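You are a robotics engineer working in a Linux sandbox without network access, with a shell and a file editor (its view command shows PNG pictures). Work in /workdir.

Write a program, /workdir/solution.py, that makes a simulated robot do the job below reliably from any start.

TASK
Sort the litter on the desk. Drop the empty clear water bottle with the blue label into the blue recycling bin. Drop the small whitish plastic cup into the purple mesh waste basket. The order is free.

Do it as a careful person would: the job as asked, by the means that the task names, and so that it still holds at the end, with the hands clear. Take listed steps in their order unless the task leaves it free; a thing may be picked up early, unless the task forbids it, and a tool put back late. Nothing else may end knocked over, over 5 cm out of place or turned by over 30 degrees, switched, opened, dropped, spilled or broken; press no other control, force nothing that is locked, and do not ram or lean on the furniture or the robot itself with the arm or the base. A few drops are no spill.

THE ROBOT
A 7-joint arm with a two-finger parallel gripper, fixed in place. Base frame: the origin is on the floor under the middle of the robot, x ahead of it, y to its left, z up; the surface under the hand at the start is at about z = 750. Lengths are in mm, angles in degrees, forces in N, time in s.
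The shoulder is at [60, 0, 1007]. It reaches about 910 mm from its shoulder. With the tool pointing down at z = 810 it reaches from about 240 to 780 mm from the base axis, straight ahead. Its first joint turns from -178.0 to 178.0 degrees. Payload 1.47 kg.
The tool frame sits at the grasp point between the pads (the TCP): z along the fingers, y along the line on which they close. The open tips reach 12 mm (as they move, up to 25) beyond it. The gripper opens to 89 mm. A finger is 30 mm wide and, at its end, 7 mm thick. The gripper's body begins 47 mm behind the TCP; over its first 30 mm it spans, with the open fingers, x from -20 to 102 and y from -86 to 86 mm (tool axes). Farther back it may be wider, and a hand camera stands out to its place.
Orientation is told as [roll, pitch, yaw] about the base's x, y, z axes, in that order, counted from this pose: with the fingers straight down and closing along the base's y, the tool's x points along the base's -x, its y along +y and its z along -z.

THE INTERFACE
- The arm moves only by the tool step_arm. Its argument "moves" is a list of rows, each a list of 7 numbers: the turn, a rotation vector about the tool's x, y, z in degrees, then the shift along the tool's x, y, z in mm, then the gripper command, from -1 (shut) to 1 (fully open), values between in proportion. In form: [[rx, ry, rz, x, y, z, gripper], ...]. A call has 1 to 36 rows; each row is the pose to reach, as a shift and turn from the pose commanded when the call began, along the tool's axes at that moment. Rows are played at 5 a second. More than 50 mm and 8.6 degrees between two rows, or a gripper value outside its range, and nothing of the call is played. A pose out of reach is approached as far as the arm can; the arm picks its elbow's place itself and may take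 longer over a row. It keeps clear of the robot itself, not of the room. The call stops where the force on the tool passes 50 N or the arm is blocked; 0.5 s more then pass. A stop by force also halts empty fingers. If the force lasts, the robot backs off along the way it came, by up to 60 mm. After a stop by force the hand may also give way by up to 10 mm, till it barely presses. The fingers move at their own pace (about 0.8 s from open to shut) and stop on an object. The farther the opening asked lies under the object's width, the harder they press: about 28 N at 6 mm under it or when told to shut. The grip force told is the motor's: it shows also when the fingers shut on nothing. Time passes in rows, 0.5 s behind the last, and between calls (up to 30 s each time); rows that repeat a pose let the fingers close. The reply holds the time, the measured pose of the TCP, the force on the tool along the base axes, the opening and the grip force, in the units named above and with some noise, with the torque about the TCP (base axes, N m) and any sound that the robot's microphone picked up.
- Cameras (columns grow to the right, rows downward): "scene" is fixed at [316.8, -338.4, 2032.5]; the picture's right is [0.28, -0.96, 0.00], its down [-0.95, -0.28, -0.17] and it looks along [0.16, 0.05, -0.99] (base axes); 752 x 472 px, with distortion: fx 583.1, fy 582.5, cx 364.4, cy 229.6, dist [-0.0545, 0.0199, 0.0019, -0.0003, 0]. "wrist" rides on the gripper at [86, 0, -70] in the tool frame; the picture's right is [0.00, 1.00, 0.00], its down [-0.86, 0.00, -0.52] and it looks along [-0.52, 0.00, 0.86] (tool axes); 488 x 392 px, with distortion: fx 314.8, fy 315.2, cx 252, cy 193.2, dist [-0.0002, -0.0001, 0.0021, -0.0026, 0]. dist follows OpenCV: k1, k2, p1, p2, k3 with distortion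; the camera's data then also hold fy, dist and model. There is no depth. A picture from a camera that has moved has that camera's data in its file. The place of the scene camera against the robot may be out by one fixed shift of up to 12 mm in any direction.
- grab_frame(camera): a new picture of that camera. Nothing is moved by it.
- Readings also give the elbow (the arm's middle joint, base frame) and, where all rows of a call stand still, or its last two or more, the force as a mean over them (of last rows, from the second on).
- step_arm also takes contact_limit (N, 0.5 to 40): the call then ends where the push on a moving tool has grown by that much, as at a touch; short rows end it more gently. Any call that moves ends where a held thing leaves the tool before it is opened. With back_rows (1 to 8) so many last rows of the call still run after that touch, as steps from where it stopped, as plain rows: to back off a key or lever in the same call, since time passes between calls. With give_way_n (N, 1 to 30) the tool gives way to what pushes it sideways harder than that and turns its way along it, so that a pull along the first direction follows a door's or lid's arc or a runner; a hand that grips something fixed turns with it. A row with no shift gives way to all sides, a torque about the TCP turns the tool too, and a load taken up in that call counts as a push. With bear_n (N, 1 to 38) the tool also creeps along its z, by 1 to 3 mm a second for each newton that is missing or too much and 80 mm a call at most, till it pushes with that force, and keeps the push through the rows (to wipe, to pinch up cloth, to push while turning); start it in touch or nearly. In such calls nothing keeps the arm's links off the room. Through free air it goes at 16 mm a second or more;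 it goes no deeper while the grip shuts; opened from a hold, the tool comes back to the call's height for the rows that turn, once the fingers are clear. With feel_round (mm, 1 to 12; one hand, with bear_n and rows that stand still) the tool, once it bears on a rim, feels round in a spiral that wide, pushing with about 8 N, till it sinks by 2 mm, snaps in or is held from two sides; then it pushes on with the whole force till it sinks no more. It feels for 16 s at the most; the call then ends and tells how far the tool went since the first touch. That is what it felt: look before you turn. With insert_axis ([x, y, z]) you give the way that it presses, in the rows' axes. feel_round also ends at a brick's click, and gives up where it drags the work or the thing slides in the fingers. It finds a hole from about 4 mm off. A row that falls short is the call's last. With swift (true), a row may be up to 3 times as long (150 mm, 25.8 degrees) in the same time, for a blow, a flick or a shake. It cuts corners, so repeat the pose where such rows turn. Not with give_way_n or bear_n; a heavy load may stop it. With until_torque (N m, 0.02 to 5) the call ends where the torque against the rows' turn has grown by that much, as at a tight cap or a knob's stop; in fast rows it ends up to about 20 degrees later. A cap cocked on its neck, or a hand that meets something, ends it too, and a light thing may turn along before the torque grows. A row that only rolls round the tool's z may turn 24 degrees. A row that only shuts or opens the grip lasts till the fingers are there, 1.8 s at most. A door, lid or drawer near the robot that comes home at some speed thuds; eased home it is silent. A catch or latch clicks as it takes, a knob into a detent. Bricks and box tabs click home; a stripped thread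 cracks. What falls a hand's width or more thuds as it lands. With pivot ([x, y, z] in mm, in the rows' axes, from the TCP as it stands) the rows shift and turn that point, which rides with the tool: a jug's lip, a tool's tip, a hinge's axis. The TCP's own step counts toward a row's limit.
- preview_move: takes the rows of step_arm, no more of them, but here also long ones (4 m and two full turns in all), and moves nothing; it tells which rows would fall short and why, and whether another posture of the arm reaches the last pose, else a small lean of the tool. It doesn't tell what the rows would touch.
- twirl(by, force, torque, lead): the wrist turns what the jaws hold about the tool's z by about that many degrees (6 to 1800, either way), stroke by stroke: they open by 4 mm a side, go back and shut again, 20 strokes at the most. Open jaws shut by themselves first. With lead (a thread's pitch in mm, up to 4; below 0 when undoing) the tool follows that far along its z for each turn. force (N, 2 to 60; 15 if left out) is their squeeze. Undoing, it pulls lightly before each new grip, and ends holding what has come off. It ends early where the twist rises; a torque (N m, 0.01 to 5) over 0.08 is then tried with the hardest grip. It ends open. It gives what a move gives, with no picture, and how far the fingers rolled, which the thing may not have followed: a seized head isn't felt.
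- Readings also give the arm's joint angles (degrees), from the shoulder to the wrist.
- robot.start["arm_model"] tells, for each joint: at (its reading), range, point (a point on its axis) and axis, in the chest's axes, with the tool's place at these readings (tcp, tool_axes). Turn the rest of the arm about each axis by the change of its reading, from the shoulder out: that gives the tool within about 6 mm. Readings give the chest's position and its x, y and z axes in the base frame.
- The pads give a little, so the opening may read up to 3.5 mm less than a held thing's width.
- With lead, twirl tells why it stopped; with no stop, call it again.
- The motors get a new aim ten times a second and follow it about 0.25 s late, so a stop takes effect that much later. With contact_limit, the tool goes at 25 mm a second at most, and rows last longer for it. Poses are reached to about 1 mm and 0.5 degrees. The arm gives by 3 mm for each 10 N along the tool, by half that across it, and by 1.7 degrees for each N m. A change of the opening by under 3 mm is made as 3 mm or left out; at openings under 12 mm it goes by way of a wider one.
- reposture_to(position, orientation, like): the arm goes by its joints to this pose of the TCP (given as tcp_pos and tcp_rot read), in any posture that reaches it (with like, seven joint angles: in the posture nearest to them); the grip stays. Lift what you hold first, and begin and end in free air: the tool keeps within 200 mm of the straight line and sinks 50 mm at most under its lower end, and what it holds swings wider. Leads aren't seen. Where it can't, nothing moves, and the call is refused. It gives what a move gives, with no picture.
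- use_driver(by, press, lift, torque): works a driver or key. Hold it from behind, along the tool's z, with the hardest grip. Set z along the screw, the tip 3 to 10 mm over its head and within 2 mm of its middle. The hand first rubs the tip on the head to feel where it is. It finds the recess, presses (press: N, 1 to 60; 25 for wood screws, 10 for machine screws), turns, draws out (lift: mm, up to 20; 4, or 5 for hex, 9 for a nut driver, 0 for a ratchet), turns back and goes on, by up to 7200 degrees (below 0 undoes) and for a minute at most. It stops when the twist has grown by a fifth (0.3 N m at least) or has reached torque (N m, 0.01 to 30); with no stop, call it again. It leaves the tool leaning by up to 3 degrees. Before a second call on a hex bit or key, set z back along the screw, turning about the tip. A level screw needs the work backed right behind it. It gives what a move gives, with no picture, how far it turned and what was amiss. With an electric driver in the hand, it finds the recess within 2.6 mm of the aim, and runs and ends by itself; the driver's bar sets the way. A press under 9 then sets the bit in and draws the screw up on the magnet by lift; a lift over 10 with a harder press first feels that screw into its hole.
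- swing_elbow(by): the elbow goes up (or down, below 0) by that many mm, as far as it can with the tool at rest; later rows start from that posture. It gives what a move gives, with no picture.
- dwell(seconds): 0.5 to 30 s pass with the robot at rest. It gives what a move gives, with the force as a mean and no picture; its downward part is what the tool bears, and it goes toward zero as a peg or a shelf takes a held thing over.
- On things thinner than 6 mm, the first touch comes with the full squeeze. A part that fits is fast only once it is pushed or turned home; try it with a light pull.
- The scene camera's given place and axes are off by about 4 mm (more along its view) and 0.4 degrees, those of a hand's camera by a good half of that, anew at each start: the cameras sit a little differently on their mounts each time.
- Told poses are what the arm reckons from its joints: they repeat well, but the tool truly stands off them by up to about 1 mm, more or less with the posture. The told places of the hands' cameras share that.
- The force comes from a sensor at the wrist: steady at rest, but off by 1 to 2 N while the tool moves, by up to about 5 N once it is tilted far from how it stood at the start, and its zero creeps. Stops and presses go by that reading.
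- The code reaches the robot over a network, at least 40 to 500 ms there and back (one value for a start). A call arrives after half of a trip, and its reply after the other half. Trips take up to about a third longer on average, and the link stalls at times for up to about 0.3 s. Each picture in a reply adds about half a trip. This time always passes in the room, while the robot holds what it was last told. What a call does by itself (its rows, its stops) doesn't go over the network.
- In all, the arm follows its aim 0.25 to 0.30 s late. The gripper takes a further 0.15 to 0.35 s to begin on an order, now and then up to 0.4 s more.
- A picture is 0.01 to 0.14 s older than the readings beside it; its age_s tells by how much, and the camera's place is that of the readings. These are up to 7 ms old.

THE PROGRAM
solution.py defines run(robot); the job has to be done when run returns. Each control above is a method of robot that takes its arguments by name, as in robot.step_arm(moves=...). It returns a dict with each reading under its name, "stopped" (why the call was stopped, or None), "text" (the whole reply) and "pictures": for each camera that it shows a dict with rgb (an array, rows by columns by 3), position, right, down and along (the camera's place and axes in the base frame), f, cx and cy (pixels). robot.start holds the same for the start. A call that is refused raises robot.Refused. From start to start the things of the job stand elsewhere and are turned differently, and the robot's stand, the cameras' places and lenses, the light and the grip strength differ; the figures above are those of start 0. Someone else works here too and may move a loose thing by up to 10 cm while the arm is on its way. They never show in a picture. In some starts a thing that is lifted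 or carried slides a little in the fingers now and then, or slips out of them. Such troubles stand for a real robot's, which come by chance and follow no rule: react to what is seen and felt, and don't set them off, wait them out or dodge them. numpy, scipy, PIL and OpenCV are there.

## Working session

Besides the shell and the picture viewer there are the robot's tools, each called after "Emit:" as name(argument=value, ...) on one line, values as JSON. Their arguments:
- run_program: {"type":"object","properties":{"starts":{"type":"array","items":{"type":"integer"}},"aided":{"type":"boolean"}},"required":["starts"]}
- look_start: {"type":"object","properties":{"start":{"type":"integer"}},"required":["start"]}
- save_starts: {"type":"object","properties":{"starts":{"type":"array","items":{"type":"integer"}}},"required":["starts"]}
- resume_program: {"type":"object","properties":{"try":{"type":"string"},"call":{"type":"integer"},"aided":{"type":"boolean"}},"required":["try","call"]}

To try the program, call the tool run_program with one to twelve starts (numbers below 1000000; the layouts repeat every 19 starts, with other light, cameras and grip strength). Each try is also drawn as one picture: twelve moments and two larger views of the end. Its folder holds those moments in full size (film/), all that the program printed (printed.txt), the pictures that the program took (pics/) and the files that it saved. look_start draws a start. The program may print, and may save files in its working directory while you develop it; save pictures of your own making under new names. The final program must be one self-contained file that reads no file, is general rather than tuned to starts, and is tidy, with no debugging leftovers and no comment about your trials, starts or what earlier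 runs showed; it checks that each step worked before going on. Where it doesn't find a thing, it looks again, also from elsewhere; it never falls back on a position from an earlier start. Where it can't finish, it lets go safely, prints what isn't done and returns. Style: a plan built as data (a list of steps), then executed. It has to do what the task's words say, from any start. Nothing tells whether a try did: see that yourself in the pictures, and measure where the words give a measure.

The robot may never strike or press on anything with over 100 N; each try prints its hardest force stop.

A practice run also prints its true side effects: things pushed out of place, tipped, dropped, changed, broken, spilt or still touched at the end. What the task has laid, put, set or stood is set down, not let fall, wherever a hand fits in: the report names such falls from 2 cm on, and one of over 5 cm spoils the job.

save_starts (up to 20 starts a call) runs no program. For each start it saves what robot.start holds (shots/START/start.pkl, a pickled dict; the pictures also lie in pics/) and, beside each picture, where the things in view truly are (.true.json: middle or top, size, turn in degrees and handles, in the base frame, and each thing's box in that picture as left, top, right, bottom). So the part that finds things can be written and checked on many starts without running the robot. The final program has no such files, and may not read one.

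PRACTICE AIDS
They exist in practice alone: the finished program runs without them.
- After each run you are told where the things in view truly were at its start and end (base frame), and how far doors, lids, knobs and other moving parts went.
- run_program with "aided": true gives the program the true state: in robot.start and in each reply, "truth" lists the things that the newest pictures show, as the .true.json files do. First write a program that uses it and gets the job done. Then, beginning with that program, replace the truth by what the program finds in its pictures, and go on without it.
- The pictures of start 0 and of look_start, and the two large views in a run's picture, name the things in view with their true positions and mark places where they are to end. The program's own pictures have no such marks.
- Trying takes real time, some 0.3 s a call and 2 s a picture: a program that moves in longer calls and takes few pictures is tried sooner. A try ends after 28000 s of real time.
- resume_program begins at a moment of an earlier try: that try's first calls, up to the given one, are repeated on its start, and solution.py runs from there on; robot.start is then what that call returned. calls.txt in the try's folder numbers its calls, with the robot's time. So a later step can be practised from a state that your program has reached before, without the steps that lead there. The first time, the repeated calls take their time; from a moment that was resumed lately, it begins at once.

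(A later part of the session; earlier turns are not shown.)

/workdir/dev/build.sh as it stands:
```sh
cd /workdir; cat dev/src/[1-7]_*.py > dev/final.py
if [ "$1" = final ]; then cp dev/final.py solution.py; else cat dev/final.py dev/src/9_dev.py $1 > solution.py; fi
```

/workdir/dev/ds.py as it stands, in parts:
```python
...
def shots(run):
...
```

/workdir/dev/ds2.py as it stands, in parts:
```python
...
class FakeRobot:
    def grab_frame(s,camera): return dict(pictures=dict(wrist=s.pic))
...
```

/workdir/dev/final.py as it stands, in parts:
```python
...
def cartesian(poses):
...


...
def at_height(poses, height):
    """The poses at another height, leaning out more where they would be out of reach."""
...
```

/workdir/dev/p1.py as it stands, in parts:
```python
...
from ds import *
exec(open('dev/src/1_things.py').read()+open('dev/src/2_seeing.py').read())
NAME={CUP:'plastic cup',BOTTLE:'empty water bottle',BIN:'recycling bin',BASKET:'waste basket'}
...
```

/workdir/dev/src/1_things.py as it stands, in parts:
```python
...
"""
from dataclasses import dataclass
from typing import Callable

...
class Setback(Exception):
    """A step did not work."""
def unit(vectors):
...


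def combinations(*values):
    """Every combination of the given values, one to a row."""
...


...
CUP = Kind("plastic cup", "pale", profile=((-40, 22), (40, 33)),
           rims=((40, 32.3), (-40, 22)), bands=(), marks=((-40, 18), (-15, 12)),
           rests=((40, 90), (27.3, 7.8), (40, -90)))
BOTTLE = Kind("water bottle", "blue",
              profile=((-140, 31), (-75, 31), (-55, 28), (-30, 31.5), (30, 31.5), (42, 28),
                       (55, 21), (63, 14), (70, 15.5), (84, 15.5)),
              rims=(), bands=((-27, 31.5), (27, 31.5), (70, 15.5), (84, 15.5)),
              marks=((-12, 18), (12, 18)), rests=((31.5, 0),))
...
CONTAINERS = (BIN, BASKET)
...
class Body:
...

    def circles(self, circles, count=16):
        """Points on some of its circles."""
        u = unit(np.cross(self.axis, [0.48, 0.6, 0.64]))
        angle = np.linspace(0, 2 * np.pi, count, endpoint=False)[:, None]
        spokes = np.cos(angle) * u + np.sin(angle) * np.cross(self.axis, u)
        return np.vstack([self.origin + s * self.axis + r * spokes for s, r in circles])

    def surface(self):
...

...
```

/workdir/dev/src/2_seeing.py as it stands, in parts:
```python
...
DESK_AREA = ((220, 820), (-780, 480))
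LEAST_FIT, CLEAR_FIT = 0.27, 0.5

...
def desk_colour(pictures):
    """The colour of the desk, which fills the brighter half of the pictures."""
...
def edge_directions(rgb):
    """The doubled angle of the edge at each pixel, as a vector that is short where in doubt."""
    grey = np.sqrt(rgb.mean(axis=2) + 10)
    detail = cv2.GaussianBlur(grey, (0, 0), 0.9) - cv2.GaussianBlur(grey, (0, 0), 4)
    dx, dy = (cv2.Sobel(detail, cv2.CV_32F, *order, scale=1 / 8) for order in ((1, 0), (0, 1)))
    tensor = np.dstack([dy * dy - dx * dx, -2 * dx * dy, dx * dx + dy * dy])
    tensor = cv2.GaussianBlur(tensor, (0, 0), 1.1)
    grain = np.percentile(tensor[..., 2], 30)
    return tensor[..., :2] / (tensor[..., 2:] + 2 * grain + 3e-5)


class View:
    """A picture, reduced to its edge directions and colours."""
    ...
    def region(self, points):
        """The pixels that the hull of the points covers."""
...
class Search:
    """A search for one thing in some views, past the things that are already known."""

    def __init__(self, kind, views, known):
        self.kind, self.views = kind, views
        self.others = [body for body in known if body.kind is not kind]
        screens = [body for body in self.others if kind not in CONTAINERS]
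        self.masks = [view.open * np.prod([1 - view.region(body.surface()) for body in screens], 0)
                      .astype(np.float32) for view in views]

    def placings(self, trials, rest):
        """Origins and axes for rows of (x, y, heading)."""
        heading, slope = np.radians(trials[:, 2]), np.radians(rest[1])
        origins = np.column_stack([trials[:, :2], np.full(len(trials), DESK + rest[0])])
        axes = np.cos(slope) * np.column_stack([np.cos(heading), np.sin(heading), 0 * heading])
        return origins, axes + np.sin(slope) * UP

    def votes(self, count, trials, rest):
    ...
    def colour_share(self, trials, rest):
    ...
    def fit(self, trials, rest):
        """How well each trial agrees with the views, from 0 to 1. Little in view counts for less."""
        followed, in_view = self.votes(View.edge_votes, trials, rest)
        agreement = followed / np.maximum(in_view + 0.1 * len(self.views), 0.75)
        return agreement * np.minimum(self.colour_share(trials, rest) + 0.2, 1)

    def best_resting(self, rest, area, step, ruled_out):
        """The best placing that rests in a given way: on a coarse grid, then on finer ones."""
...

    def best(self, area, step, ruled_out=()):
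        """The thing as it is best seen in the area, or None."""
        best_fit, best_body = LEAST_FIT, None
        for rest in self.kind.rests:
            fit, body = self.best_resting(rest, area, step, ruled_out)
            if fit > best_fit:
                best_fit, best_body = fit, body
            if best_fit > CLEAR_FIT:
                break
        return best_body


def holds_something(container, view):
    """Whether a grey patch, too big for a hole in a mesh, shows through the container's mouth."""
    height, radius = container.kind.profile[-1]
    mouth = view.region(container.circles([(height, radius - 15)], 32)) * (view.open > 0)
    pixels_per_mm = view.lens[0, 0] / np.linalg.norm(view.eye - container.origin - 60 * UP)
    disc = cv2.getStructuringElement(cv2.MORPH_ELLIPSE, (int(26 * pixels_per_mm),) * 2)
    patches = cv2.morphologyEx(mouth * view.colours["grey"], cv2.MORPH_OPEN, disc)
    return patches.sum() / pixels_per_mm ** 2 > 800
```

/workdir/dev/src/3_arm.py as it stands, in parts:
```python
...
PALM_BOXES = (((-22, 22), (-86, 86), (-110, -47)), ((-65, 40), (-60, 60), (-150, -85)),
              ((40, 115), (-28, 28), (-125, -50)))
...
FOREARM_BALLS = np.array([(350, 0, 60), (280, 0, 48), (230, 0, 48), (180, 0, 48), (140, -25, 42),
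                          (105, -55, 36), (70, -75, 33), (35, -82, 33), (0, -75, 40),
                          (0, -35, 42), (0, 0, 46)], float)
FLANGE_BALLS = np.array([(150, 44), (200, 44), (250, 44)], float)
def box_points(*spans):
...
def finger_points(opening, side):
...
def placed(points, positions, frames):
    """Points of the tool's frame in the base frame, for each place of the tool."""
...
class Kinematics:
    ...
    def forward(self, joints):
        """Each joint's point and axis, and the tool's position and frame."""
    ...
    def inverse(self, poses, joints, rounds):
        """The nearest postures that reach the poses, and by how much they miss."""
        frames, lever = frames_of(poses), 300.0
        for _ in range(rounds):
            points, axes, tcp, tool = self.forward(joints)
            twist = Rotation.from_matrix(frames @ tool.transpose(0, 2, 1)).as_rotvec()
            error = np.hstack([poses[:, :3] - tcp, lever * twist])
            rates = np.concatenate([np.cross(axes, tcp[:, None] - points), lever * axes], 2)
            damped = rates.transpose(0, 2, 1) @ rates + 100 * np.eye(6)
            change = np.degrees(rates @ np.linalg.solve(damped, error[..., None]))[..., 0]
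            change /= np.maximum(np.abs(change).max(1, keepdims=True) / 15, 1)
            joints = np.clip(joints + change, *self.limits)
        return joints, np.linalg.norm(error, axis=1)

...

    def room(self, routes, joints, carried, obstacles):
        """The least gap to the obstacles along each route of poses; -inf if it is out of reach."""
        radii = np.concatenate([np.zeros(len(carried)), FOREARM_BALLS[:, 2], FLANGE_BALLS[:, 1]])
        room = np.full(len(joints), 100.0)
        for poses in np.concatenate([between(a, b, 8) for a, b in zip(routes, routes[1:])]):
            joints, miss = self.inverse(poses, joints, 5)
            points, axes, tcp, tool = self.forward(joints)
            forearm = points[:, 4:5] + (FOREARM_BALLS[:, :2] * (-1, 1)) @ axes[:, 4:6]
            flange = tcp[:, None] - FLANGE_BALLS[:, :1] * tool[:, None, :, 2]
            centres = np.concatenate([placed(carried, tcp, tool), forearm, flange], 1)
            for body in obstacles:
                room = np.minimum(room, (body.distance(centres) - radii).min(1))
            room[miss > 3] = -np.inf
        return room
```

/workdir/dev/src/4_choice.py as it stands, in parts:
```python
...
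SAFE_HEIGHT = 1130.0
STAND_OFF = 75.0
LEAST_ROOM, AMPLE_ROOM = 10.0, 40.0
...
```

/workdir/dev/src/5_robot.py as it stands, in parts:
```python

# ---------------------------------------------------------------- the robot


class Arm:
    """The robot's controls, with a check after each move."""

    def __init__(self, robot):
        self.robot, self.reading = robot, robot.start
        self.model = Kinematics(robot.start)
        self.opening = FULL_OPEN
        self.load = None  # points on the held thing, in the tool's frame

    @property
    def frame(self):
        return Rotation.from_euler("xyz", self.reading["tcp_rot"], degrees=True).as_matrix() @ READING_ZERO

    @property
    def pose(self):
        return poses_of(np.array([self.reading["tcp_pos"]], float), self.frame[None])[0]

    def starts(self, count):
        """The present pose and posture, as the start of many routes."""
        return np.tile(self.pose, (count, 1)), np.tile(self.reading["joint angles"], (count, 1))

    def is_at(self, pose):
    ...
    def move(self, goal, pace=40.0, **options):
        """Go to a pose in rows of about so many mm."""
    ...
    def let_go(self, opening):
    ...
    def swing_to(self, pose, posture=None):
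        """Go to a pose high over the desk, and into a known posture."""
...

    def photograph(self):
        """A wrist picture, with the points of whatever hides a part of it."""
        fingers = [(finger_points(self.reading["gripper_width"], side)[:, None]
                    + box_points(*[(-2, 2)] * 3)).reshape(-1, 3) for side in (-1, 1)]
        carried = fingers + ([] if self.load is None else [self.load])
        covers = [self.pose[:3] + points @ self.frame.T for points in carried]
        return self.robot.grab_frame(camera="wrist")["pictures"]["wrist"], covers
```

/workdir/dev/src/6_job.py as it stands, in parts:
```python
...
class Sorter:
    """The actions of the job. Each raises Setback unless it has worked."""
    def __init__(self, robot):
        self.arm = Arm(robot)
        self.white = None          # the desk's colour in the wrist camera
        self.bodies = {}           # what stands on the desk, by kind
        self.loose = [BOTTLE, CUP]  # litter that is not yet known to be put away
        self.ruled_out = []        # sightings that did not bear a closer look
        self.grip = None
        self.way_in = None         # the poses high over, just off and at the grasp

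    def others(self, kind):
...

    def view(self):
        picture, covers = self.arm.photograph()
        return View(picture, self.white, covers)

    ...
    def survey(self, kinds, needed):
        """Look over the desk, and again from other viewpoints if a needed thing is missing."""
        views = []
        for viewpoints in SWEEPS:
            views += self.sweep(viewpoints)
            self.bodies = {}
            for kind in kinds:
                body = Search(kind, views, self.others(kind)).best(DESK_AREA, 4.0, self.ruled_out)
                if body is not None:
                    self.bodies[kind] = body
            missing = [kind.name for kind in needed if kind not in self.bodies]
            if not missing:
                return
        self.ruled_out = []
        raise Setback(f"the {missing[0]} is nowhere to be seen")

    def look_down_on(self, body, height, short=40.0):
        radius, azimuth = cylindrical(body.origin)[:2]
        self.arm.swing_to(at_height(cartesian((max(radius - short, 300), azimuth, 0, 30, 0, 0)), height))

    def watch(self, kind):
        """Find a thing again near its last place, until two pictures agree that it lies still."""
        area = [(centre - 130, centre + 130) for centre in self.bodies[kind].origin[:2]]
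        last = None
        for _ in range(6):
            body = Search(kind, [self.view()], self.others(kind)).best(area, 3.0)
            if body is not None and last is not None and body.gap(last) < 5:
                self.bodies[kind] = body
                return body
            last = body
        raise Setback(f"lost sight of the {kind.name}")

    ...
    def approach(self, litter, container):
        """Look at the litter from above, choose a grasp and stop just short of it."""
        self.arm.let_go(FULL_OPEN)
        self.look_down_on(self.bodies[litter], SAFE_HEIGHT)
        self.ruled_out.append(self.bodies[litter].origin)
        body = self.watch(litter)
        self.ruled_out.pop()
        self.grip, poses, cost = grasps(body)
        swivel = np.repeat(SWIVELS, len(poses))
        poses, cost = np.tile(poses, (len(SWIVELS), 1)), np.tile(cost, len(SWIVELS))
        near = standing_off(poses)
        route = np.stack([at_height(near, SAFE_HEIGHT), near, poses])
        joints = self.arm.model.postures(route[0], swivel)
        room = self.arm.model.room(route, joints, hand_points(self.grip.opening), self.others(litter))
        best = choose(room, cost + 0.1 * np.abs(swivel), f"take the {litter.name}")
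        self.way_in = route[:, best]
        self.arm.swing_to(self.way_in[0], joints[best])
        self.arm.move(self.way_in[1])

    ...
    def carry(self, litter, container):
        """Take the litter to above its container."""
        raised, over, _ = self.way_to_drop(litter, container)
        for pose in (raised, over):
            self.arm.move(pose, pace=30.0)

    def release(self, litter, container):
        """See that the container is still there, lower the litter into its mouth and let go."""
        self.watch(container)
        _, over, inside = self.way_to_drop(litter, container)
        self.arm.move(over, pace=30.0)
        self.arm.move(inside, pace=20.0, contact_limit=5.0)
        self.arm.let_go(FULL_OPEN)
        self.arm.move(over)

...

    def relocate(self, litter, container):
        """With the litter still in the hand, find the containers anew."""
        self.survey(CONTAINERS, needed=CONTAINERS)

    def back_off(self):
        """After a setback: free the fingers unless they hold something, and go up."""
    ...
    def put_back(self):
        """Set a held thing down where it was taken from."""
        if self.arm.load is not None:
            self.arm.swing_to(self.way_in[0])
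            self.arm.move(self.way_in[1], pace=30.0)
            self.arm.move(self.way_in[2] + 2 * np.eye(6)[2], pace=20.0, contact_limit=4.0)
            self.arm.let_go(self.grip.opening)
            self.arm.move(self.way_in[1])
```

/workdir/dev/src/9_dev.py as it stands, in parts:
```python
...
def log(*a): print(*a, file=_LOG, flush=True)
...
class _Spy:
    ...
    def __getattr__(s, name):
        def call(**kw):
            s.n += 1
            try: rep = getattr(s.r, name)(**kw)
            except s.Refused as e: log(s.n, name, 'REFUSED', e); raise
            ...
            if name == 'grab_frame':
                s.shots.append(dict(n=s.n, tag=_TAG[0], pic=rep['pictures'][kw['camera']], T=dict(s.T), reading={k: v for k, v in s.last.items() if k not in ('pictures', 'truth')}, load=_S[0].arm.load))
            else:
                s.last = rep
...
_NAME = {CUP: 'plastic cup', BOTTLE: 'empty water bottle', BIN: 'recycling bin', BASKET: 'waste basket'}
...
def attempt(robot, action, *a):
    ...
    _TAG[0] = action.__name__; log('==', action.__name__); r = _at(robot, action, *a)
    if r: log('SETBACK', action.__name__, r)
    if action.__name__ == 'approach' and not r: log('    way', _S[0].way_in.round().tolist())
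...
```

View /workdir/dev/v.png

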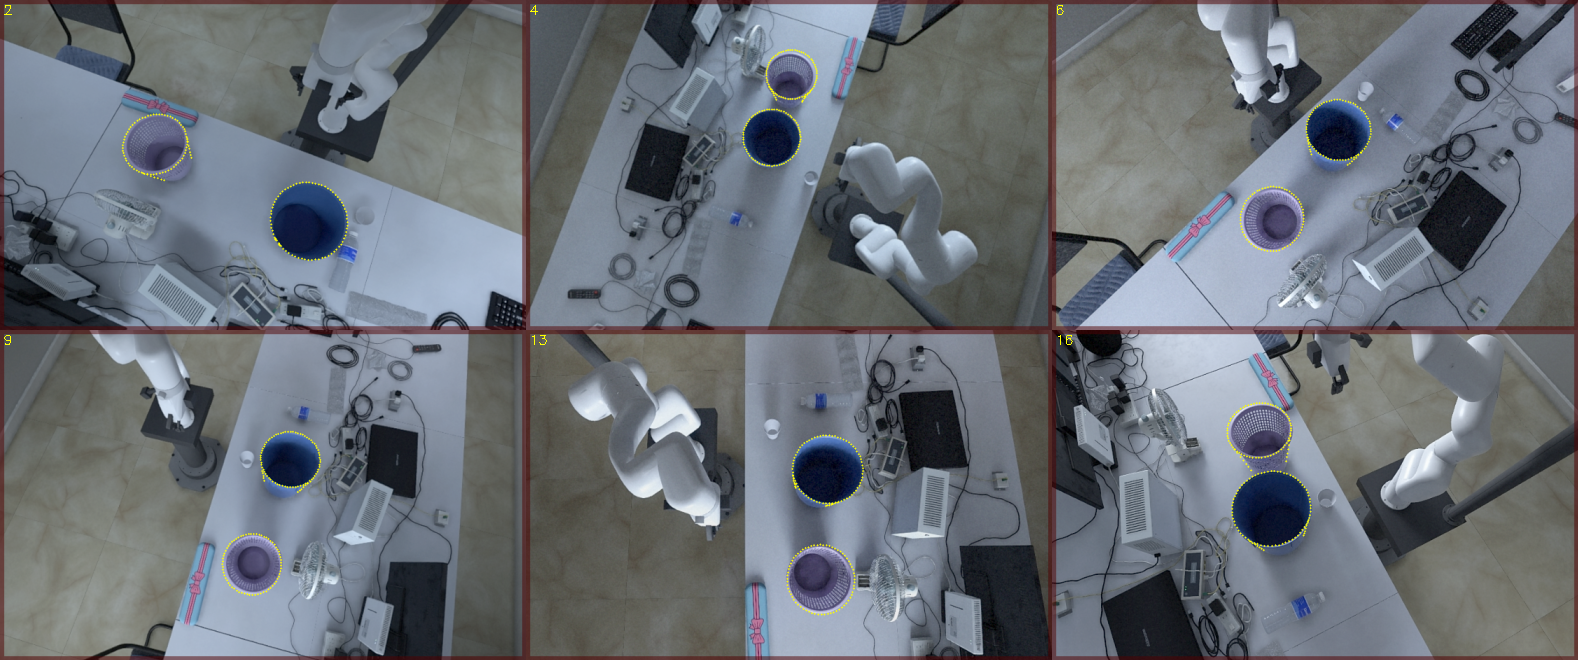

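```bash
cd /workdir; python3 - <<'E'
import re
def sub(f,*pairs):
    s=open('dev/src/'+f).read()
    for a,b in pairs:
        assert a in s,(f,a)
        s=s.replace(a,b)
    open('dev/src/'+f,'w').write(s)
sub('1_things.py',("rims=((40, 32.3), (-40, 22))","rims=((40, 33.4), (-40, 22))"))
sub('2_seeing.py',
 ("cv2.GaussianBlur(grey, (0, 0), 0.9) - cv2.GaussianBlur(grey, (0, 0), 4)","cv2.GaussianBlur(grey, (0, 0), 1.3) - cv2.GaussianBlur(grey, (0, 0), 5)"),
 ("(0, 0), 1.1)","(0, 0), 1.4)"),("2 * grain + 3e-5","grain + 3e-5"),
 ("LEAST_FIT, CLEAR_FIT = 0.27, 0.5","LEAST_FIT, CLEAR_FIT = 0.3, 0.55"),
 ('''    def best(self, area, step, ruled_out=()):
        """The thing as it is best seen in the area, or None."""
        best_fit, best_body = LEAST_FIT, None
        for rest in self.kind.rests:
            fit, body = self.best_resting(rest, area, step, ruled_out)
            if fit > best_fit:
                best_fit, best_body = fit, body
            if best_fit > CLEAR_FIT:
                break
        return best_body
''','''    def best(self, area, step, ruled_out=(), rests=None):
        """The thing as it is best seen in the area, or None. A less likely rest must fit better."""
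        to_beat, best_body = LEAST_FIT, None
        for rest in rests or self.kind.rests:
            fit, body = self.best_resting(rest, area, step, ruled_out)
            if fit > to_beat:
                to_beat, best_body = fit + 0.05, body
            if fit > CLEAR_FIT:
                break
            to_beat = max(to_beat, LEAST_FIT + 0.08)
        return best_body
'''),
 ('''def holds_something''','''def area_round(body):
    return [(centre - 130, centre + 130) for centre in body.origin[:2]]


def holds_something'''))
sub('1_things.py',('''    def circles(self''','''    @property
    def rest(self):
        return min(self.kind.rests, key=lambda rest: abs(np.sin(np.radians(rest[1])) - self.axis[2]))

    def circles(self'''),("from dataclasses import dataclass\n","from dataclasses import dataclass, replace\n"))
sub('3_arm.py',
 ('''    def room(self, routes, joints, carried, obstacles):
        """The least gap to the obstacles along each route of poses; -inf if it is out of reach."""
        radii = np.concatenate([np.zeros(len(carried)), FOREARM_BALLS[:, 2], FLANGE_BALLS[:, 1]])
''','''    def balls(self, joints, carried):
        """Centres and radii of balls that cover the arm, followed by points that ride with the tool."""
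        points, axes, tcp, tool = self.forward(joints)
        forearm = points[:, 4:5] + (FOREARM_BALLS[:, :2] * (-1, 1)) @ axes[:, 4:6]
        flange = tcp[:, None] - FLANGE_BALLS[:, :1] * tool[:, None, :, 2]
        radii = np.concatenate([FOREARM_BALLS[:, 2], FLANGE_BALLS[:, 1], np.zeros(len(carried))])
        return np.concatenate([forearm, flange, placed(carried, tcp, tool)], 1), radii

    def room(self, routes, joints, carried, obstacles):
        """The least gap to the obstacles along each route of poses; -inf if it is out of reach."""
'''),
 ('''            points, axes, tcp, tool = self.forward(joints)
            forearm = points[:, 4:5] + (FOREARM_BALLS[:, :2] * (-1, 1)) @ axes[:, 4:6]
            flange = tcp[:, None] - FLANGE_BALLS[:, :1] * tool[:, None, :, 2]
            centres = np.concatenate([placed(carried, tcp, tool), forearm, flange], 1)
''','''            centres, radii = self.balls(joints, carried)
'''))
s=open('dev/src/5_robot.py').read()
s=s[:s.index('    def photograph(self):')]+'''    def photograph(self, camera):
        """A picture, with groups of points whose hulls cover what the robot hides in it."""
        width = self.reading["gripper_width"]
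        parts = [finger_points(width, side) for side in (-1, 1)]
        parts += [] if self.load is None else [self.load]
        parts += [] if camera == "wrist" else [box_points(*box) for box in PALM_BOXES]
        covers = [self.pose[:3] + (part[:, None] + 3 * SPOKES).reshape(-1, 3) @ self.frame.T for part in parts]
        if camera != "wrist":
            centres, radii = self.model.balls(self.starts(1)[1], np.empty((0, 3)))
            covers += [centre + (radius + 15) * SPOKES for centre, radius in zip(centres[0], radii)]
        return self.robot.grab_frame(camera=camera)["pictures"][camera], covers

'''
s=s.replace('''# ---------------------------------------------------------------- the robot
''','''# ---------------------------------------------------------------- the robot

SPOKES = unit(combinations(*[(-1, 0, 1)] * 3))
''')
open('dev/src/5_robot.py','w').write(s)
sub('6_job.py',
 ("self.arm.photograph()",'self.arm.photograph("wrist")'),
 ('''        self.loose = [BOTTLE, CUP]''','''        self.overview = {}         # the containers as the scene camera last showed them
        self.loose = [BOTTLE, CUP]'''),
 ('''            if not missing:
                return
''','''            if not missing:
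                self.overview = {}
                self.follow_containers()
                return
'''),
 ('''    def look_down_on(''','''    def follow_containers(self):
        """Shift each container by as much as the scene camera shows it to have moved."""
        picture, covers = self.arm.photograph("scene")
        view = View(picture, desk_colour([picture]), covers)
        for kind in CONTAINERS:
            known = self.bodies[kind]
            seen = Search(kind, [view], []).best(area_round(known), 4.0)
            if seen is not None:
                shift = seen.origin - self.overview.setdefault(kind, seen).origin
                if np.linalg.norm(shift) > 15:
                    self.bodies[kind], self.overview[kind] = replace(known, origin=known.origin + shift), seen

    def look_down_on('''),
 ('''    def watch(self, kind):''','''    def watch(self, kind, rests=None):'''),
 ('''        area = [(centre - 130, centre + 130) for centre in self.bodies[kind].origin[:2]]
        last = None
''','''        area, last = area_round(self.bodies[kind]), None
'''),
 (".best(area, 3.0)",".best(area, 3.0, rests=rests)"),
 ('''        body = self.watch(litter)
        if body.gap''','''        body = self.watch(litter, [planned.rest])
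        if body.gap'''),
 ('''        self.ruled_out.pop()
''','''        self.ruled_out.pop()
        self.follow_containers()
'''),
 ('''        self.watch(container)
''','''        self.follow_containers()
'''),
 ('''        raised, over, _ = self.way_to_drop''','''        self.follow_containers()
        raised, over, _ = self.way_to_drop'''),
 ('''    def relocate(self, litter, container):
        """With the litter still in the hand, find the containers anew."""
        self.survey(CONTAINERS, needed=CONTAINERS)

''',''),
 ('''            self.arm.move(self.way_in[2] + 2 * np.eye(6)[2], pace=20.0, contact_limit=4.0)
''','''            with suppress(Setback):  # touching the desk early is as good as arriving
                self.arm.move(self.way_in[2], pace=20.0, contact_limit=4.0)
'''))
sub('1_things.py',("from dataclasses","from contextlib import suppress\nfrom dataclasses"))
sub('9_dev.py',("s.shots.append(dict(n=s.n,","s.shots.append(dict(n=s.n, cam=kw['camera'],"))
E
sh dev/build.sh; python3 -c "
import sys; sys.path.insert(0,'dev'); import final"
cat > dev/rep.py <<'E'
import sys,glob,re,numpy as np
for f in sorted(glob.glob(f'runs/{sys.argv[1]}_*/log.txt')):
    L=open(f).read().split('\n'); st={}; tag=''; ev=[]
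    for l in L:
        if l.startswith('=='): tag=l[3:]
        m=re.match(r'    see (\w+ \w+) (\S+) (\d+) fit (\S+) (.*?)(err \[(\S+), (\S+)\] tilt (\d+))? ([\d.]+)s',l)
        if m and m[2] in('90','0'): st.setdefault((m[1].split()[1][:3],tag[:3] if m[3]!='1' or 'cup' in m[1] or 'bot' in m[1] else 'scn'),[]).append((float(m[4]),np.hypot(float(m[7]),float(m[8])) if m[7] else 0))
        if 'SETBACK' in l or 'REFUSED' in l or 'leant' in l or 'crack' in l or 'stopped' in l or 'reach' in l and 'choose' not in l and 'CHOSE' not in l: ev.append(l[:60]+' .. '+l[-110:] if len(l)>170 else l)
    rooms=[re.search(r'room (\S+)',l)[1] for l in L if 'CHOSE' in l]
    print(f.split('/')[1][9:],' '.join('%s.%s %d/%d'%(*k,100*min(a for a,b in v),max(b for a,b in v)) for k,v in st.items()),'rooms',','.join(rooms),'thuds',sum('thud' in l for l in L))
    for e in ev[:8]: print('     ',e)
E
```

```text
(no output)
```

Emit:
run_program(starts=[2,15,14,5,12,11], aided=true)

```text
start 2: the program ran to its end; ended at 169 s after 97 calls; force stops 0; side effects: none; picture: runs/012_start2/film.png
truly, at the start (base frame, mm): empty water bottle middle [610.0, 219.0, 781.0], turned 89.0 degrees; recycling bin middle [558.0, 15.0, 885.0], turned 3.0 degrees; plastic cup middle [431.0, 228.0, 790.0], turned 84.0 degrees; waste basket middle [502.0, -555.0, 872.0], turned -106.0 degrees
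truly, at the end (base frame, mm): empty water bottle middle [569.0, 19.0, 850.0], turned 60.0 degrees; recycling bin middle [558.0, 15.0, 885.0], turned 3.0 degrees; plastic cup middle [477.0, -547.0, 799.0], turned -109.0 degrees; waste basket middle [502.0, -555.0, 872.0], turned -106.0 degrees
truly, parts that move: small power strip switch turns from -12 (shut) to 12 (open) degrees: 12 at the start, 12 to 12 on the way, 12 at the end; fan rotor turns from 0 (shut) to 360 (open) degrees: -0 at the start, -0 to -0 on the way, -0 at the end; fan head turns from -6 (shut) to 35 (open) degrees: -0.3 at the start, -0.3 to -0.3 on the way, -0.3 at the end; fan speed dial turns from 0 (shut) to 90 (open) degrees: 0 at the start, 0 to 0 on the way, 0 at the end; fan clip lever turns from 0 (shut) to 26 (open) degrees: -0 at the start, -0 to -0 on the way, -0 at the end
grasp (plastic cup): the fingers closed on nothing
Done: dropped the plastic cup into the waste basket.
Done: dropped the water bottle into the recycling bin.

start 15: the program ran to its end; ended at 538 s after 250 calls; force stops 0; side effects: none; picture: runs/012_start15/film.png
truly, at the start (base frame, mm): empty water bottle middle [610.0, 219.0, 781.0], turned 89.0 degrees; recycling bin middle [560.0, -150.0, 885.0], turned -90.0 degrees; plastic cup middle [338.0, -156.0, 790.0], turned 142.0 degrees; waste basket middle [482.0, -542.0, 872.0], turned 176.0 degrees
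truly, at the end (base frame, mm): empty water bottle middle [574.0, -153.0, 853.0], turned 6.0 degrees; recycling bin middle [560.0, -150.0, 885.0], turned -90.0 degrees; plastic cup middle [3.0, -191.0, 86.0], turned -163.0 degrees; waste basket middle [482.0, -542.0, 872.0], turned 176.0 degrees
truly, parts that move: small power strip switch turns from -12 (shut) to 12 (open) degrees: 12 at the start, 12 to 12 on the way, 12 at the end; modem power button slides from 0 (shut) to 2 (open) mm: -0 at the start, -0 to -0 on the way, -0 at the end
grasp (plastic cup): the fingers closed on nothing
lift (plastic cup): it slipped out of the fingers
approach (plastic cup): no room to take the plastic cup
approach (plastic cup): no room to take the plastic cup
approach (plastic cup): no room to take the plastic cup
approach (plastic cup): no room to take the plastic cup
approach (plastic cup): no room to take the plastic cup
approach (plastic cup): no room to take the plastic cup
approach (plastic cup): no room to take the plastic cup
approach (plastic cup): no room to take the plastic cup
NOT DONE: could not get the plastic cup into the waste basket.
Done: dropped the water bottle into the recycling bin.

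start 14: the program ran to its end; ended at 159 s after 81 calls; force stops 0; side effects: none; picture: runs/012_start14/film.png
truly, at the start (base frame, mm): empty water bottle middle [710.0, 269.0, 781.0], turned 89.0 degrees; recycling bin middle [620.0, -26.0, 885.0], turned 77.0 degrees; plastic cup middle [479.0, 215.0, 790.0], turned -90.0 degrees; waste basket middle [583.0, -374.0, 872.0], turned 76.0 degrees
truly, at the end (base frame, mm): empty water bottle middle [633.0, -28.0, 852.0], turned 10.0 degrees; recycling bin middle [620.0, -26.0, 885.0], turned 77.0 degrees; plastic cup middle [625.0, -356.0, 794.0], turned -177.0 degrees; waste basket middle [583.0, -374.0, 872.0], turned 76.0 degrees
truly, parts that move: fan rotor turns from 0 (shut) to 360 (open) degrees: -0 at the start, -0 to -0 on the way, -0 at the end; fan head turns from -6 (shut) to 35 (open) degrees: -0.3 at the start, -0.3 to -0.3 on the way, -0.3 at the end; fan speed dial turns from 0 (shut) to 90 (open) degrees: 0 at the start, 0 to 0 on the way, 0 at the end; fan clip lever turns from 0 (shut) to 26 (open) degrees: -0 at the start, -0 to -0 on the way, -0 at the end; small power strip switch turns from -12 (shut) to 12 (open) degrees: 12 at the start, 12 to 12 on the way, 12 at the end
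Done: dropped the plastic cup into the waste basket.
Done: dropped the water bottle into the recycling bin.

start 5: the program ran to its end; ended at 136 s after 81 calls; force stops 0; side effects: none; picture: runs/012_start5/film.png
truly, at the start (base frame, mm): empty water bottle middle [660.0, 169.0, 781.0], turned 89.0 degrees; recycling bin middle [610.0, -200.0, 885.0], turned -90.0 degrees; plastic cup middle [425.0, -265.0, 790.0], turned 75.0 degrees; waste basket middle [588.0, -604.0, 872.0], turned -171.0 degrees
truly, at the end (base frame, mm): empty water bottle middle [621.0, -210.0, 852.0], turned 8.0 degrees; recycling bin middle [610.0, -200.0, 885.0], turned -90.0 degrees; plastic cup middle [588.0, -600.0, 783.0], turned 6.0 degrees; waste basket middle [588.0, -604.0, 872.0], turned -171.0 degrees
truly, parts that move: fan rotor turns from 0 (shut) to 360 (open) degrees: -0 at the start, -0 to -0 on the way, -0 at the end; fan head turns from -6 (shut) to 35 (open) degrees: -0.3 at the start, -0.3 to -0.3 on the way, -0.3 at the end; fan speed dial turns from 0 (shut) to 90 (open) degrees: 0 at the start, 0 to 0 on the way, 0 at the end; fan clip lever turns from 0 (shut) to 26 (open) degrees: -0 at the start, -0 to -0 on the way, -0 at the end; small power strip switch turns from -12 (shut) to 12 (open) degrees: 12 at the start, 12 to 12 on the way, 12 at the end
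Done: dropped the plastic cup into the waste basket.
Done: dropped the water bottle into the recycling bin.

start 12: the program ran to its end; ended at 147 s after 97 calls; force stops 0; side effects: none; picture: runs/012_start12/film.png
truly, at the start (base frame, mm): empty water bottle middle [610.0, 219.0, 781.0], turned 89.0 degrees; recycling bin middle [488.0, -76.0, 885.0], turned -115.0 degrees; plastic cup middle [414.0, 228.0, 790.0], turned 89.0 degrees; waste basket middle [525.0, -495.0, 872.0], turned 0.0 degrees
truly, at the end (base frame, mm): empty water bottle middle [504.0, -71.0, 853.0], turned 5.0 degrees; recycling bin middle [488.0, -76.0, 885.0], turned -115.0 degrees; plastic cup middle [559.0, -464.0, 794.0], turned 2.0 degrees; waste basket middle [525.0, -495.0, 872.0], turned 0.0 degrees
truly, parts that move: small power strip switch turns from -12 (shut) to 12 (open) degrees: 12 at the start, 12 to 12 on the way, 12 at the end; fan rotor turns from 0 (shut) to 360 (open) degrees: -0 at the start, -0 to -0 on the way, -0 at the end; fan head turns from -6 (shut) to 35 (open) degrees: -0.3 at the start, -0.3 to -0.3 on the way, -0.3 at the end; fan speed dial turns from 0 (shut) to 90 (open) degrees: 0 at the start, 0 to 0 on the way, 0 at the end; fan clip lever turns from 0 (shut) to 26 (open) degrees: -0 at the start, -0 to -0 on the way, -0 at the end
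grasp (plastic cup): the fingers closed on nothing
Done: dropped the plastic cup into the waste basket.
Done: dropped the water bottle into the recycling bin.

start 11: the program ran to its end; ended at 117 s after 82 calls; force stops 0; side effects: none; picture: runs/012_start11/film.png
truly, at the start (base frame, mm): empty water bottle middle [660.0, 219.0, 781.0], turned 89.0 degrees; recycling bin middle [610.0, -150.0, 885.0], turned -90.0 degrees; plastic cup middle [416.0, -152.0, 790.0], turned 114.0 degrees; waste basket middle [584.0, -444.0, 872.0], turned -105.0 degrees
truly, at the end (base frame, mm): empty water bottle middle [631.0, -153.0, 858.0], turned 7.0 degrees; recycling bin middle [610.0, -150.0, 885.0], turned -90.0 degrees; plastic cup middle [591.0, -438.0, 783.0], turned 160.0 degrees; waste basket middle [584.0, -444.0, 872.0], turned -105.0 degrees
truly, parts that move: fan rotor turns from 0 (shut) to 360 (open) degrees: -0 at the start, -0 to -0 on the way, -0 at the end; fan head turns from -6 (shut) to 35 (open) degrees: -0.3 at the start, -0.3 to -0.3 on the way, -0.3 at the end; fan speed dial turns from 0 (shut) to 90 (open) degrees: 0 at the start, 0 to 0 on the way, 0 at the end; fan clip lever turns from 0 (shut) to 26 (open) degrees: -0 at the start, -0 to -0 on the way, -0 at the end; small power strip switch turns from -12 (shut) to 12 (open) degrees: 12 at the start, 12 to 12 on the way, 12 at the end
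Done: dropped the plastic cup into the waste basket.
Done: dropped the water bottle into the recycling bin.
```

```bash
cd /workdir; python3 dev/rep.py 012 | cut -c1-260; awk '/== grasp/{c++} c>=1' runs/012_start15/log.txt | grep -v "choose" | head -66 | cut -c1-215
```

```text
11 bin.fin 71/3 bas.fin 61/3 bot.fin 46/1 cup.fin 69/1 bin.scn 81/10 bas.scn 76/8 cup.app 82/1 cup.gra 83/2 bot.app 52/1 bot.gra 59/4 rooms 37,37,39,39,100,100,38,38 thuds 2
      16 reposture_to REFUSED it found no way there; nothing moved
12 bin.fin 76/2 bas.fin 61/1 bot.fin 46/6 cup.fin 67/4 bin.scn 60/10 bas.scn 0/5 cup.app 77/6 cup.gra 70/3 bot.app 56/4 bot.gra 60/2 rooms 75,75,100,100,38,38,40,37,38,38 thuds 2
      SETBACK grasp the fingers closed on nothing
14 bin.fin 67/5 bas.fin 63/2 bot.fin 43/5 cup.fin 65/2 bin.scn 84/11 bas.scn 73/16 cup.app 73/2 cup.gra 66/2 bot.app 55/4 bot.gra 59/3 rooms 86,87,38,38,45,45,39,39 thuds 2
15 bin.fin 67/4 bas.fin 49/3 bot.fin 48/2 cup.fin 23/899 bin.scn 87/3 bas.scn 82/6 cup.app 47/942 cup.gra 54/1 bot.app 57/1 bot.gra 55/2 rooms 52,56,55,56,88,90,37,37 thuds 3
      16 reposture_to REFUSED it found no way there; nothing moved
      SETBACK grasp the fingers closed on nothing
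      33 reposture_to REFUSED it found no way there; nothing moved
      47 step 86.5 [315, -248, 1130] J [-42, -22, -5, 112, 5, 90,  .. 9 f 0.0 heard: thud stopped in row 8: the held thing left the tool; the commanded pose is now the measured one
      SETBACK lift it slipped out of the fingers
      SETBACK approach no room to take the plastic cup
      SETBACK approach no room to take the plastic cup
      SETBACK approach no room to take the plastic cup
2 bin.fin 76/4 bas.fin 56/2 bot.fin 49/2 cup.fin 65/2 bin.scn 87/9 bas.scn 80/10 cup.app 76/2 cup.gra 53/2 bot.app 61/1 bot.gra 68/1 rooms 57,56,21,18,45,45,32,32,39,39 thuds 2
      SETBACK grasp the fingers closed on nothing
5 bin.fin 71/5 bas.fin 50/4 bot.fin 50/1 cup.fin 70/0 bin.scn 84/10 bas.scn 74/11 cup.app 82/1 cup.gra 83/1 bot.app 57/2 bot.gra 56/3 rooms 38,38,39,39,100,100,37,37 thuds 2
== grasp
    see plastic cup 90 1 fit 0.54 ([338.0, -156.0], 0) err [0.0, 0.0] tilt 0 0.1s
    see plastic cup 90 1 fit 0.54 ([338.0, -156.0], 0) err [-0.0, 0.0] tilt 0 0.1s
    CHOSE take the plastic cup room 56 cost 2
25 step 50.2 [310, -183, 900] J [-35, -27, -5, 155, 6, 52, 2] F [0.1, 0.2, -0.2] w 34.0 f 0.0
26 step 54.6 [318, -178, 826] J [-32, -16, -6, 160, 9, 36, -1] F [0.0, 0.5, -0.5] w 34.0 f 0.1
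27 step 55.8 [318, -178, 826] J [-32, -16, -6, 160, 9, 36, -1] F [-0.1, 0.3, -0.3] w 14.0 f 0.0
28 step 57.1 [318, -178, 826] J [-32, -16, -6, 160, 9, 36, -1] F [0.1, 0.4, -0.4] w 3.9 f 0.0
29 step 58.2 [318, -178, 826] J [-32, -16, -6, 160, 9, 36, -1] F [0.1, 0.5, -0.1] w 0.0 f 22.5
SETBACK grasp the fingers closed on nothing
== back_off
30 step 59.7 [318, -178, 826] J [-32, -16, -6, 160, 9, 36, -1] F [0.0, 0.5, -0.4] w 34.0 f 0.1
31 step 62.6 [317, -178, 1130] J [-35, -31, -4, 119, 5, 91, 7] F [0.4, 0.2, -0.2] w 34.0 f 0.0
== approach
32 step 64.3 [317, -178, 1130] J [-35, -31, -4, 119, 5, 91, 7] F [0.0, 0.5, -0.3] w 88.8 f 0.1
33 reposture_to REFUSED it found no way there; nothing moved
34 step 67.1 [322, -147, 1130] J [-19, -60, -6, 145, -9, 65, 8] F [-1.7, 1.7, 0.3] w 88.8 f 0.0
    see plastic cup 90 1 fit 0.69 ([343.0, -221.0], 0) err [-2.0, -0.0] tilt 0 0.1s
    see plastic cup 90 1 fit 0.68 ([343.0, -222.0], 0) err [-2.0, -1.0] tilt 0 0.1s
    see recycling bin 90 1 fit 0.89 ([558.0, -149.0], 0) err [-2.0, 1.0] tilt 0 0.0s
    see waste basket 90 1 fit 0.83 ([478.0, -546.0], 0) err [-4.0, -4.0] tilt 0 0.0s
    CHOSE take the plastic cup room 55 cost 0
38 repo 71.1 [315, -250, 1130] J [-43, -22, -4, 112, 5, 90, -2] F [0.2, 0.7, -0.5] w 88.8 f 0.0
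39 step 73.0 [317, -248, 901] J [-41, -16, -6, 146, 7, 51, -6] F [0.4, 0.6, 0.5] w 88.8 f 0.1
    way [[316.0, -249.0, 1130.0, 0.0, 7.0, -1.0], [316.0, -249.0, 900.0, 0.0, 7.0, -1.0], [322.0, -243.0, 826.0, 0.0, 7.0, -2.0]]
== grasp
    see plastic cup 90 1 fit 0.58 ([344.0, -221.0], 0) err [-1.0, -0.0] tilt 0 0.1s
    see plastic cup 90 1 fit 0.60 ([344.0, -221.0], 0) err [-1.0, -0.0] tilt 0 0.1s
    CHOSE take the plastic cup room 56 cost 3
42 step 75.5 [316, -249, 900] J [-41, -16, -6, 145, 7, 52, -7] F [0.1, 0.7, -0.5] w 33.6 f 0.0
43 step 79.2 [322, -242, 825] J [-39, -7, -6, 151, 10, 36, -9] F [0.2, 0.5, -0.2] w 33.6 f 0.1
44 step 80.7 [322, -242, 826] J [-39, -7, -6, 151, 10, 36, -8] F [0.0, 0.5, -0.3] w 13.6 f 0.0
45 step 81.9 [322, -242, 826] J [-39, -7, -6, 151, 10, 36, -9] F [0.2, 0.5, 0.2] w 7.1 f 23.2
== lift
46 step 83.8 [317, -249, 901] J [-41, -16, -7, 146, 6, 51, -6] F [0.2, 0.4, -0.2] w 7.1 f 22.9
47 step 86.5 [315, -248, 1130] J [-42, -22, -5, 112, 5, 90, -2] F [0.1, 0.6, -0.2] w 9.9 f 0.0 heard: thud stopped in row 8: the held thing left the tool; the commanded pose is now the measured one
48 dwel 88.1 [315, -248, 1130] J [-42, -22, -5, 112, 5, 90, -2] F [0.1, 0.6, -0.3] w 3.7 f 0.0 heard: thud
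SETBACK lift it slipped out of the fingers
== back_off
49 step 89.6 [315, -248, 1130] J [-42, -22, -5, 112, 5, 90, -2] F [0.1, 0.8, -0.2] w 33.6 f 0.1
== find
50 step 91.3 [315, -248, 1130] J [-42, -22, -5, 112, 5, 90, -2] F [-0.1, 0.6, 0.0] w 88.8 f 0.0
51 repo 92.9 [341, -313, 1301] J [-46, -38, -1, 117, -2, 52, 1] F [-3.4, 2.0, 1.9] w 88.8 f 0.0
53 repo 95.4 [466, -110, 1299] J [-15, -34, 0, 111, 0, 61, 0] F [-2.0, 2.4, 0.4] w 88.8 f 0.1
55 repo 97.4 [454, 143, 1300] J [19, -34, 0, 111, 0, 61, 0] F [-1.5, 2.1, -0.3] w 88.8 f 0.2
57 repo 99.6 [363, 212, 1150] J [35, -40, 0, 130, 0, 65, 0] F [-0.1, 1.3, -0.4] w 88.8 f 0.0
59 repo 102.2 [430, 0, 1150] J [0, -40, 0, 130, 0, 65, 0] F [-1.1, 1.7, 0.0] w 88.8 f 0.0
61 repo 104.0 [363, -211, 1150] J [-34, -40, -1, 130, 0, 65, 1] F [-1.1, 1.1, 0.4] w 88.8 f 0.0
    see recycling bin 90 6 fit 0.68 ([558.0, -151.0], 0) err [-2.0, -1.0] tilt 0 0.5s
    see waste basket 90 6 fit 0.49 ([479.0, -542.0], 0) err [-3.0, 0.0] tilt 0 0.5s
    see water bottle 0 6 fit 0.48 ([582.0, 218.0], 180) err [2.0, -1.0] tilt 90 0.6s
    see plastic cup 90 6 fit 0.24 ([699.0, -524.0], 0) err [696.0, -333.0] tilt 0 1.9s
    see plastic cup 7.8 6 fit 0.44 ([827.0, 164.0], 106) err [824.0, 354.0] tilt 0 18.2s
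    see plastic cup -90 6 fit 0.21 ([733.0, -554.0], 0) err [730.0, -363.0] tilt 0 1.9s
    see recycling bin 90 1 fit 0.89 ([558.0, -149.0], 0) err [-2.0, 1.0] tilt 0 0.1s
    see waste basket 90 1 fit 0.83 ([478.0, -546.0], 0) err [-4.0, -4.0] tilt 0 0.0s
== approach
64 step 129.8 [363, -212, 1150] J [-34, -40, -1, 130, -1, 65, 1] F [-1.3, 1.6, 0.5] w 88.8 f 0.0
65 repo 132.1 [788, 155, 1129] J [11, 34, 1, 56, -1, 58, 1] F [-1.4, 1.7, -1.1] w 88.8 f 0.1
    see plastic cup 90 1 fit 0.47 ([834.0, 253.0], 0) err [831.0, 444.0] tilt 0 0.1s
    see plastic cup 7.8 1 fit 0.45 ([829.0, 166.0], 104) err [826.0, 357.0] tilt 0 0.6s
    see plastic cup -90 1 fit 0.57 ([834.0, 247.0], 0) err [831.0, 438.0] tilt 0 0.1s
    see plastic cup 90 1 fit 0.50 ([832.0, 253.0], 0) err [829.0, 444.0] tilt 0 0.1s
    see plastic cup 7.8 1 fit 0.46 ([827.0, 166.0], 104) err [824.0, 357.0] tilt 0 0.5s
    see plastic cup -90 1 fit 0.58 ([834.0, 246.0], 0) err [831.0, 437.0] tilt 0 0.1s
    see recycling bin 90 1 fit 0.89 ([558.0, -149.0], 0) err [-2.0, 1.0] tilt 0 0.0s
```

```bash
cd /workdir; cat > dev/ed.py <<'E'
def sub(f,*pairs):
    s=open('/workdir/dev/src/'+f).read()
    for a,b in pairs:
        assert a in s,(f,a)
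        s=s.replace(a,b)
    open('/workdir/dev/src/'+f,'w').write(s)
E
python3 - <<'E'
import sys; sys.path.insert(0,'dev')
from ed import sub
sub('4_choice.py',("STAND_OFF = 75.0","STAND_OFF = 52.0"))
sub('2_seeing.py',
('''    """A search for one thing in some views, past the things that are already known."""

    def __init__(self, kind, views, known):
        self.kind, self.views = kind, views
        self.others = [body for body in known if body.kind is not kind]
        screens = [body for body in self.others if kind not in CONTAINERS]
        self.masks = [view.open * np.prod([1 - view.region(body.surface()) for body in screens], 0)
                      .astype(np.float32) for view in views]
''','''    """A search for one thing in some views, leaving out the other things that are known.

    The backdrop is an earlier search that had the thing itself left out as well: whatever fits
    there is clutter.
    """

    def __init__(self, kind, views, others=(), backdrop=None):
        self.kind, self.views, self.others, self.backdrop = kind, views, list(others), backdrop
        self.masks = [view.open.copy() for view in views]
        if kind not in CONTAINERS:
            for view, mask in zip(views, self.masks):
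                for body in self.others:
                    mask *= 1 - view.region(body.surface())
'''),
('''        return agreement * np.minimum(self.colour_share(trials, rest) + 0.2, 1)
''','''        fits = agreement * np.minimum(self.colour_share(trials, rest) + 0.2, 1)
        hopeful = fits > 0.15
        if self.backdrop is not None and hopeful.any():
            fits[hopeful] -= 1.5 * np.maximum(self.backdrop.fit(trials[hopeful], rest) - 0.08, 0)
        return fits
'''),
('''            if fit > CLEAR_FIT:
''','''            if fit > (LEAST_FIT if self.backdrop is None else CLEAR_FIT):
'''))
sub('6_job.py',
('''        self.overview = {}         #''','''        self.surveyed = None       # the views of the last survey, and the things found in them
        self.backdrops = {}        # by kind of litter: the desk as it was without it
        self.overview = {}         #'''),
('''    def view(self):''','''    def search(self, kind, views):
        return Search(kind, views, self.others(kind), self.backdrops.get(kind))

    def view(self):'''),
("Search(kind, views, self.others(kind)).best(","self.search(kind, views).best("),
("Search(kind, [self.view()], self.others(kind)).best(","self.search(kind, [self.view()]).best("),
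("Search(kind, [view], []).best","Search(kind, [view]).best"),
('''                self.overview = {}
''','''                self.surveyed, self.overview = (views, list(self.bodies.values())), {}
'''),
('''        self.ruled_out.pop()
''','''        self.ruled_out.pop()
        self.backdrops.setdefault(litter, Search(litter, *self.surveyed))
'''),
('''        self.arm.swing_to(at_height(cartesian((max(radius - short, 300), azimuth, 0, 30, 0, 0)), height))
''','''        radius = max(radius - short, 300)
        lean = min((radius - 260) / 5, 30)
        self.arm.swing_to(at_height(cartesian((radius, azimuth, 0, lean, 0, 0)), height))
'''))
sub('9_dev.py',("    if r: log('SETBACK', action.__name__, r)","    if r: log('SETBACK', action.__name__, r, *[(t['centre'], t['yaw'], t['tilt']) for t in [_SPY[0].T.get(_NAME[a[1]])] if t] if len(a) > 1 else '')"))
E
cat > dev/src/drop_test.py <<'E'

# ======== injected drops
MOST_SETBACKS = 14
_drops = {CUP: [70, 130, 200, 260], BOTTLE: [130, 260]}
_lift = Sorter.lift
def lift(self, litter, container):
    if not _drops[litter]: return _lift(self, litter, container)
    h = _drops[litter].pop(0); self.arm.move(self.way_in[1], pace=15.0)
    g = self.way_in[1].copy()
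    if litter is CUP: g[:2] = 480, 60
    self.arm.move(at_height(g, max(self.way_in[2][2] + h, 900 if litter is CUP else 0)), pace=30.0); p = _SPY[0].T[_NAME[litter]]
    self.arm.let_go(self.arm.reading['gripper_width'] + 6); self.arm.reading = self.arm.robot.dwell(seconds=4); self.arm.robot.grab_frame(camera='scene'); q = _SPY[0].T[_NAME[litter]]
    log('DROP', litter.name, h, p['centre'], p['tilt'], '->', q['centre'], q['tilt'], 'dist %.0f' % np.linalg.norm(np.subtract(q['centre'], p['centre'])[:2]))
    raise Setback('injected')
ROUTINE = tuple((lift if a is _lift else a, b) for a, b in ROUTINE)
E
sh dev/build.sh dev/src/drop_test.py
```

```text
(no output)
```

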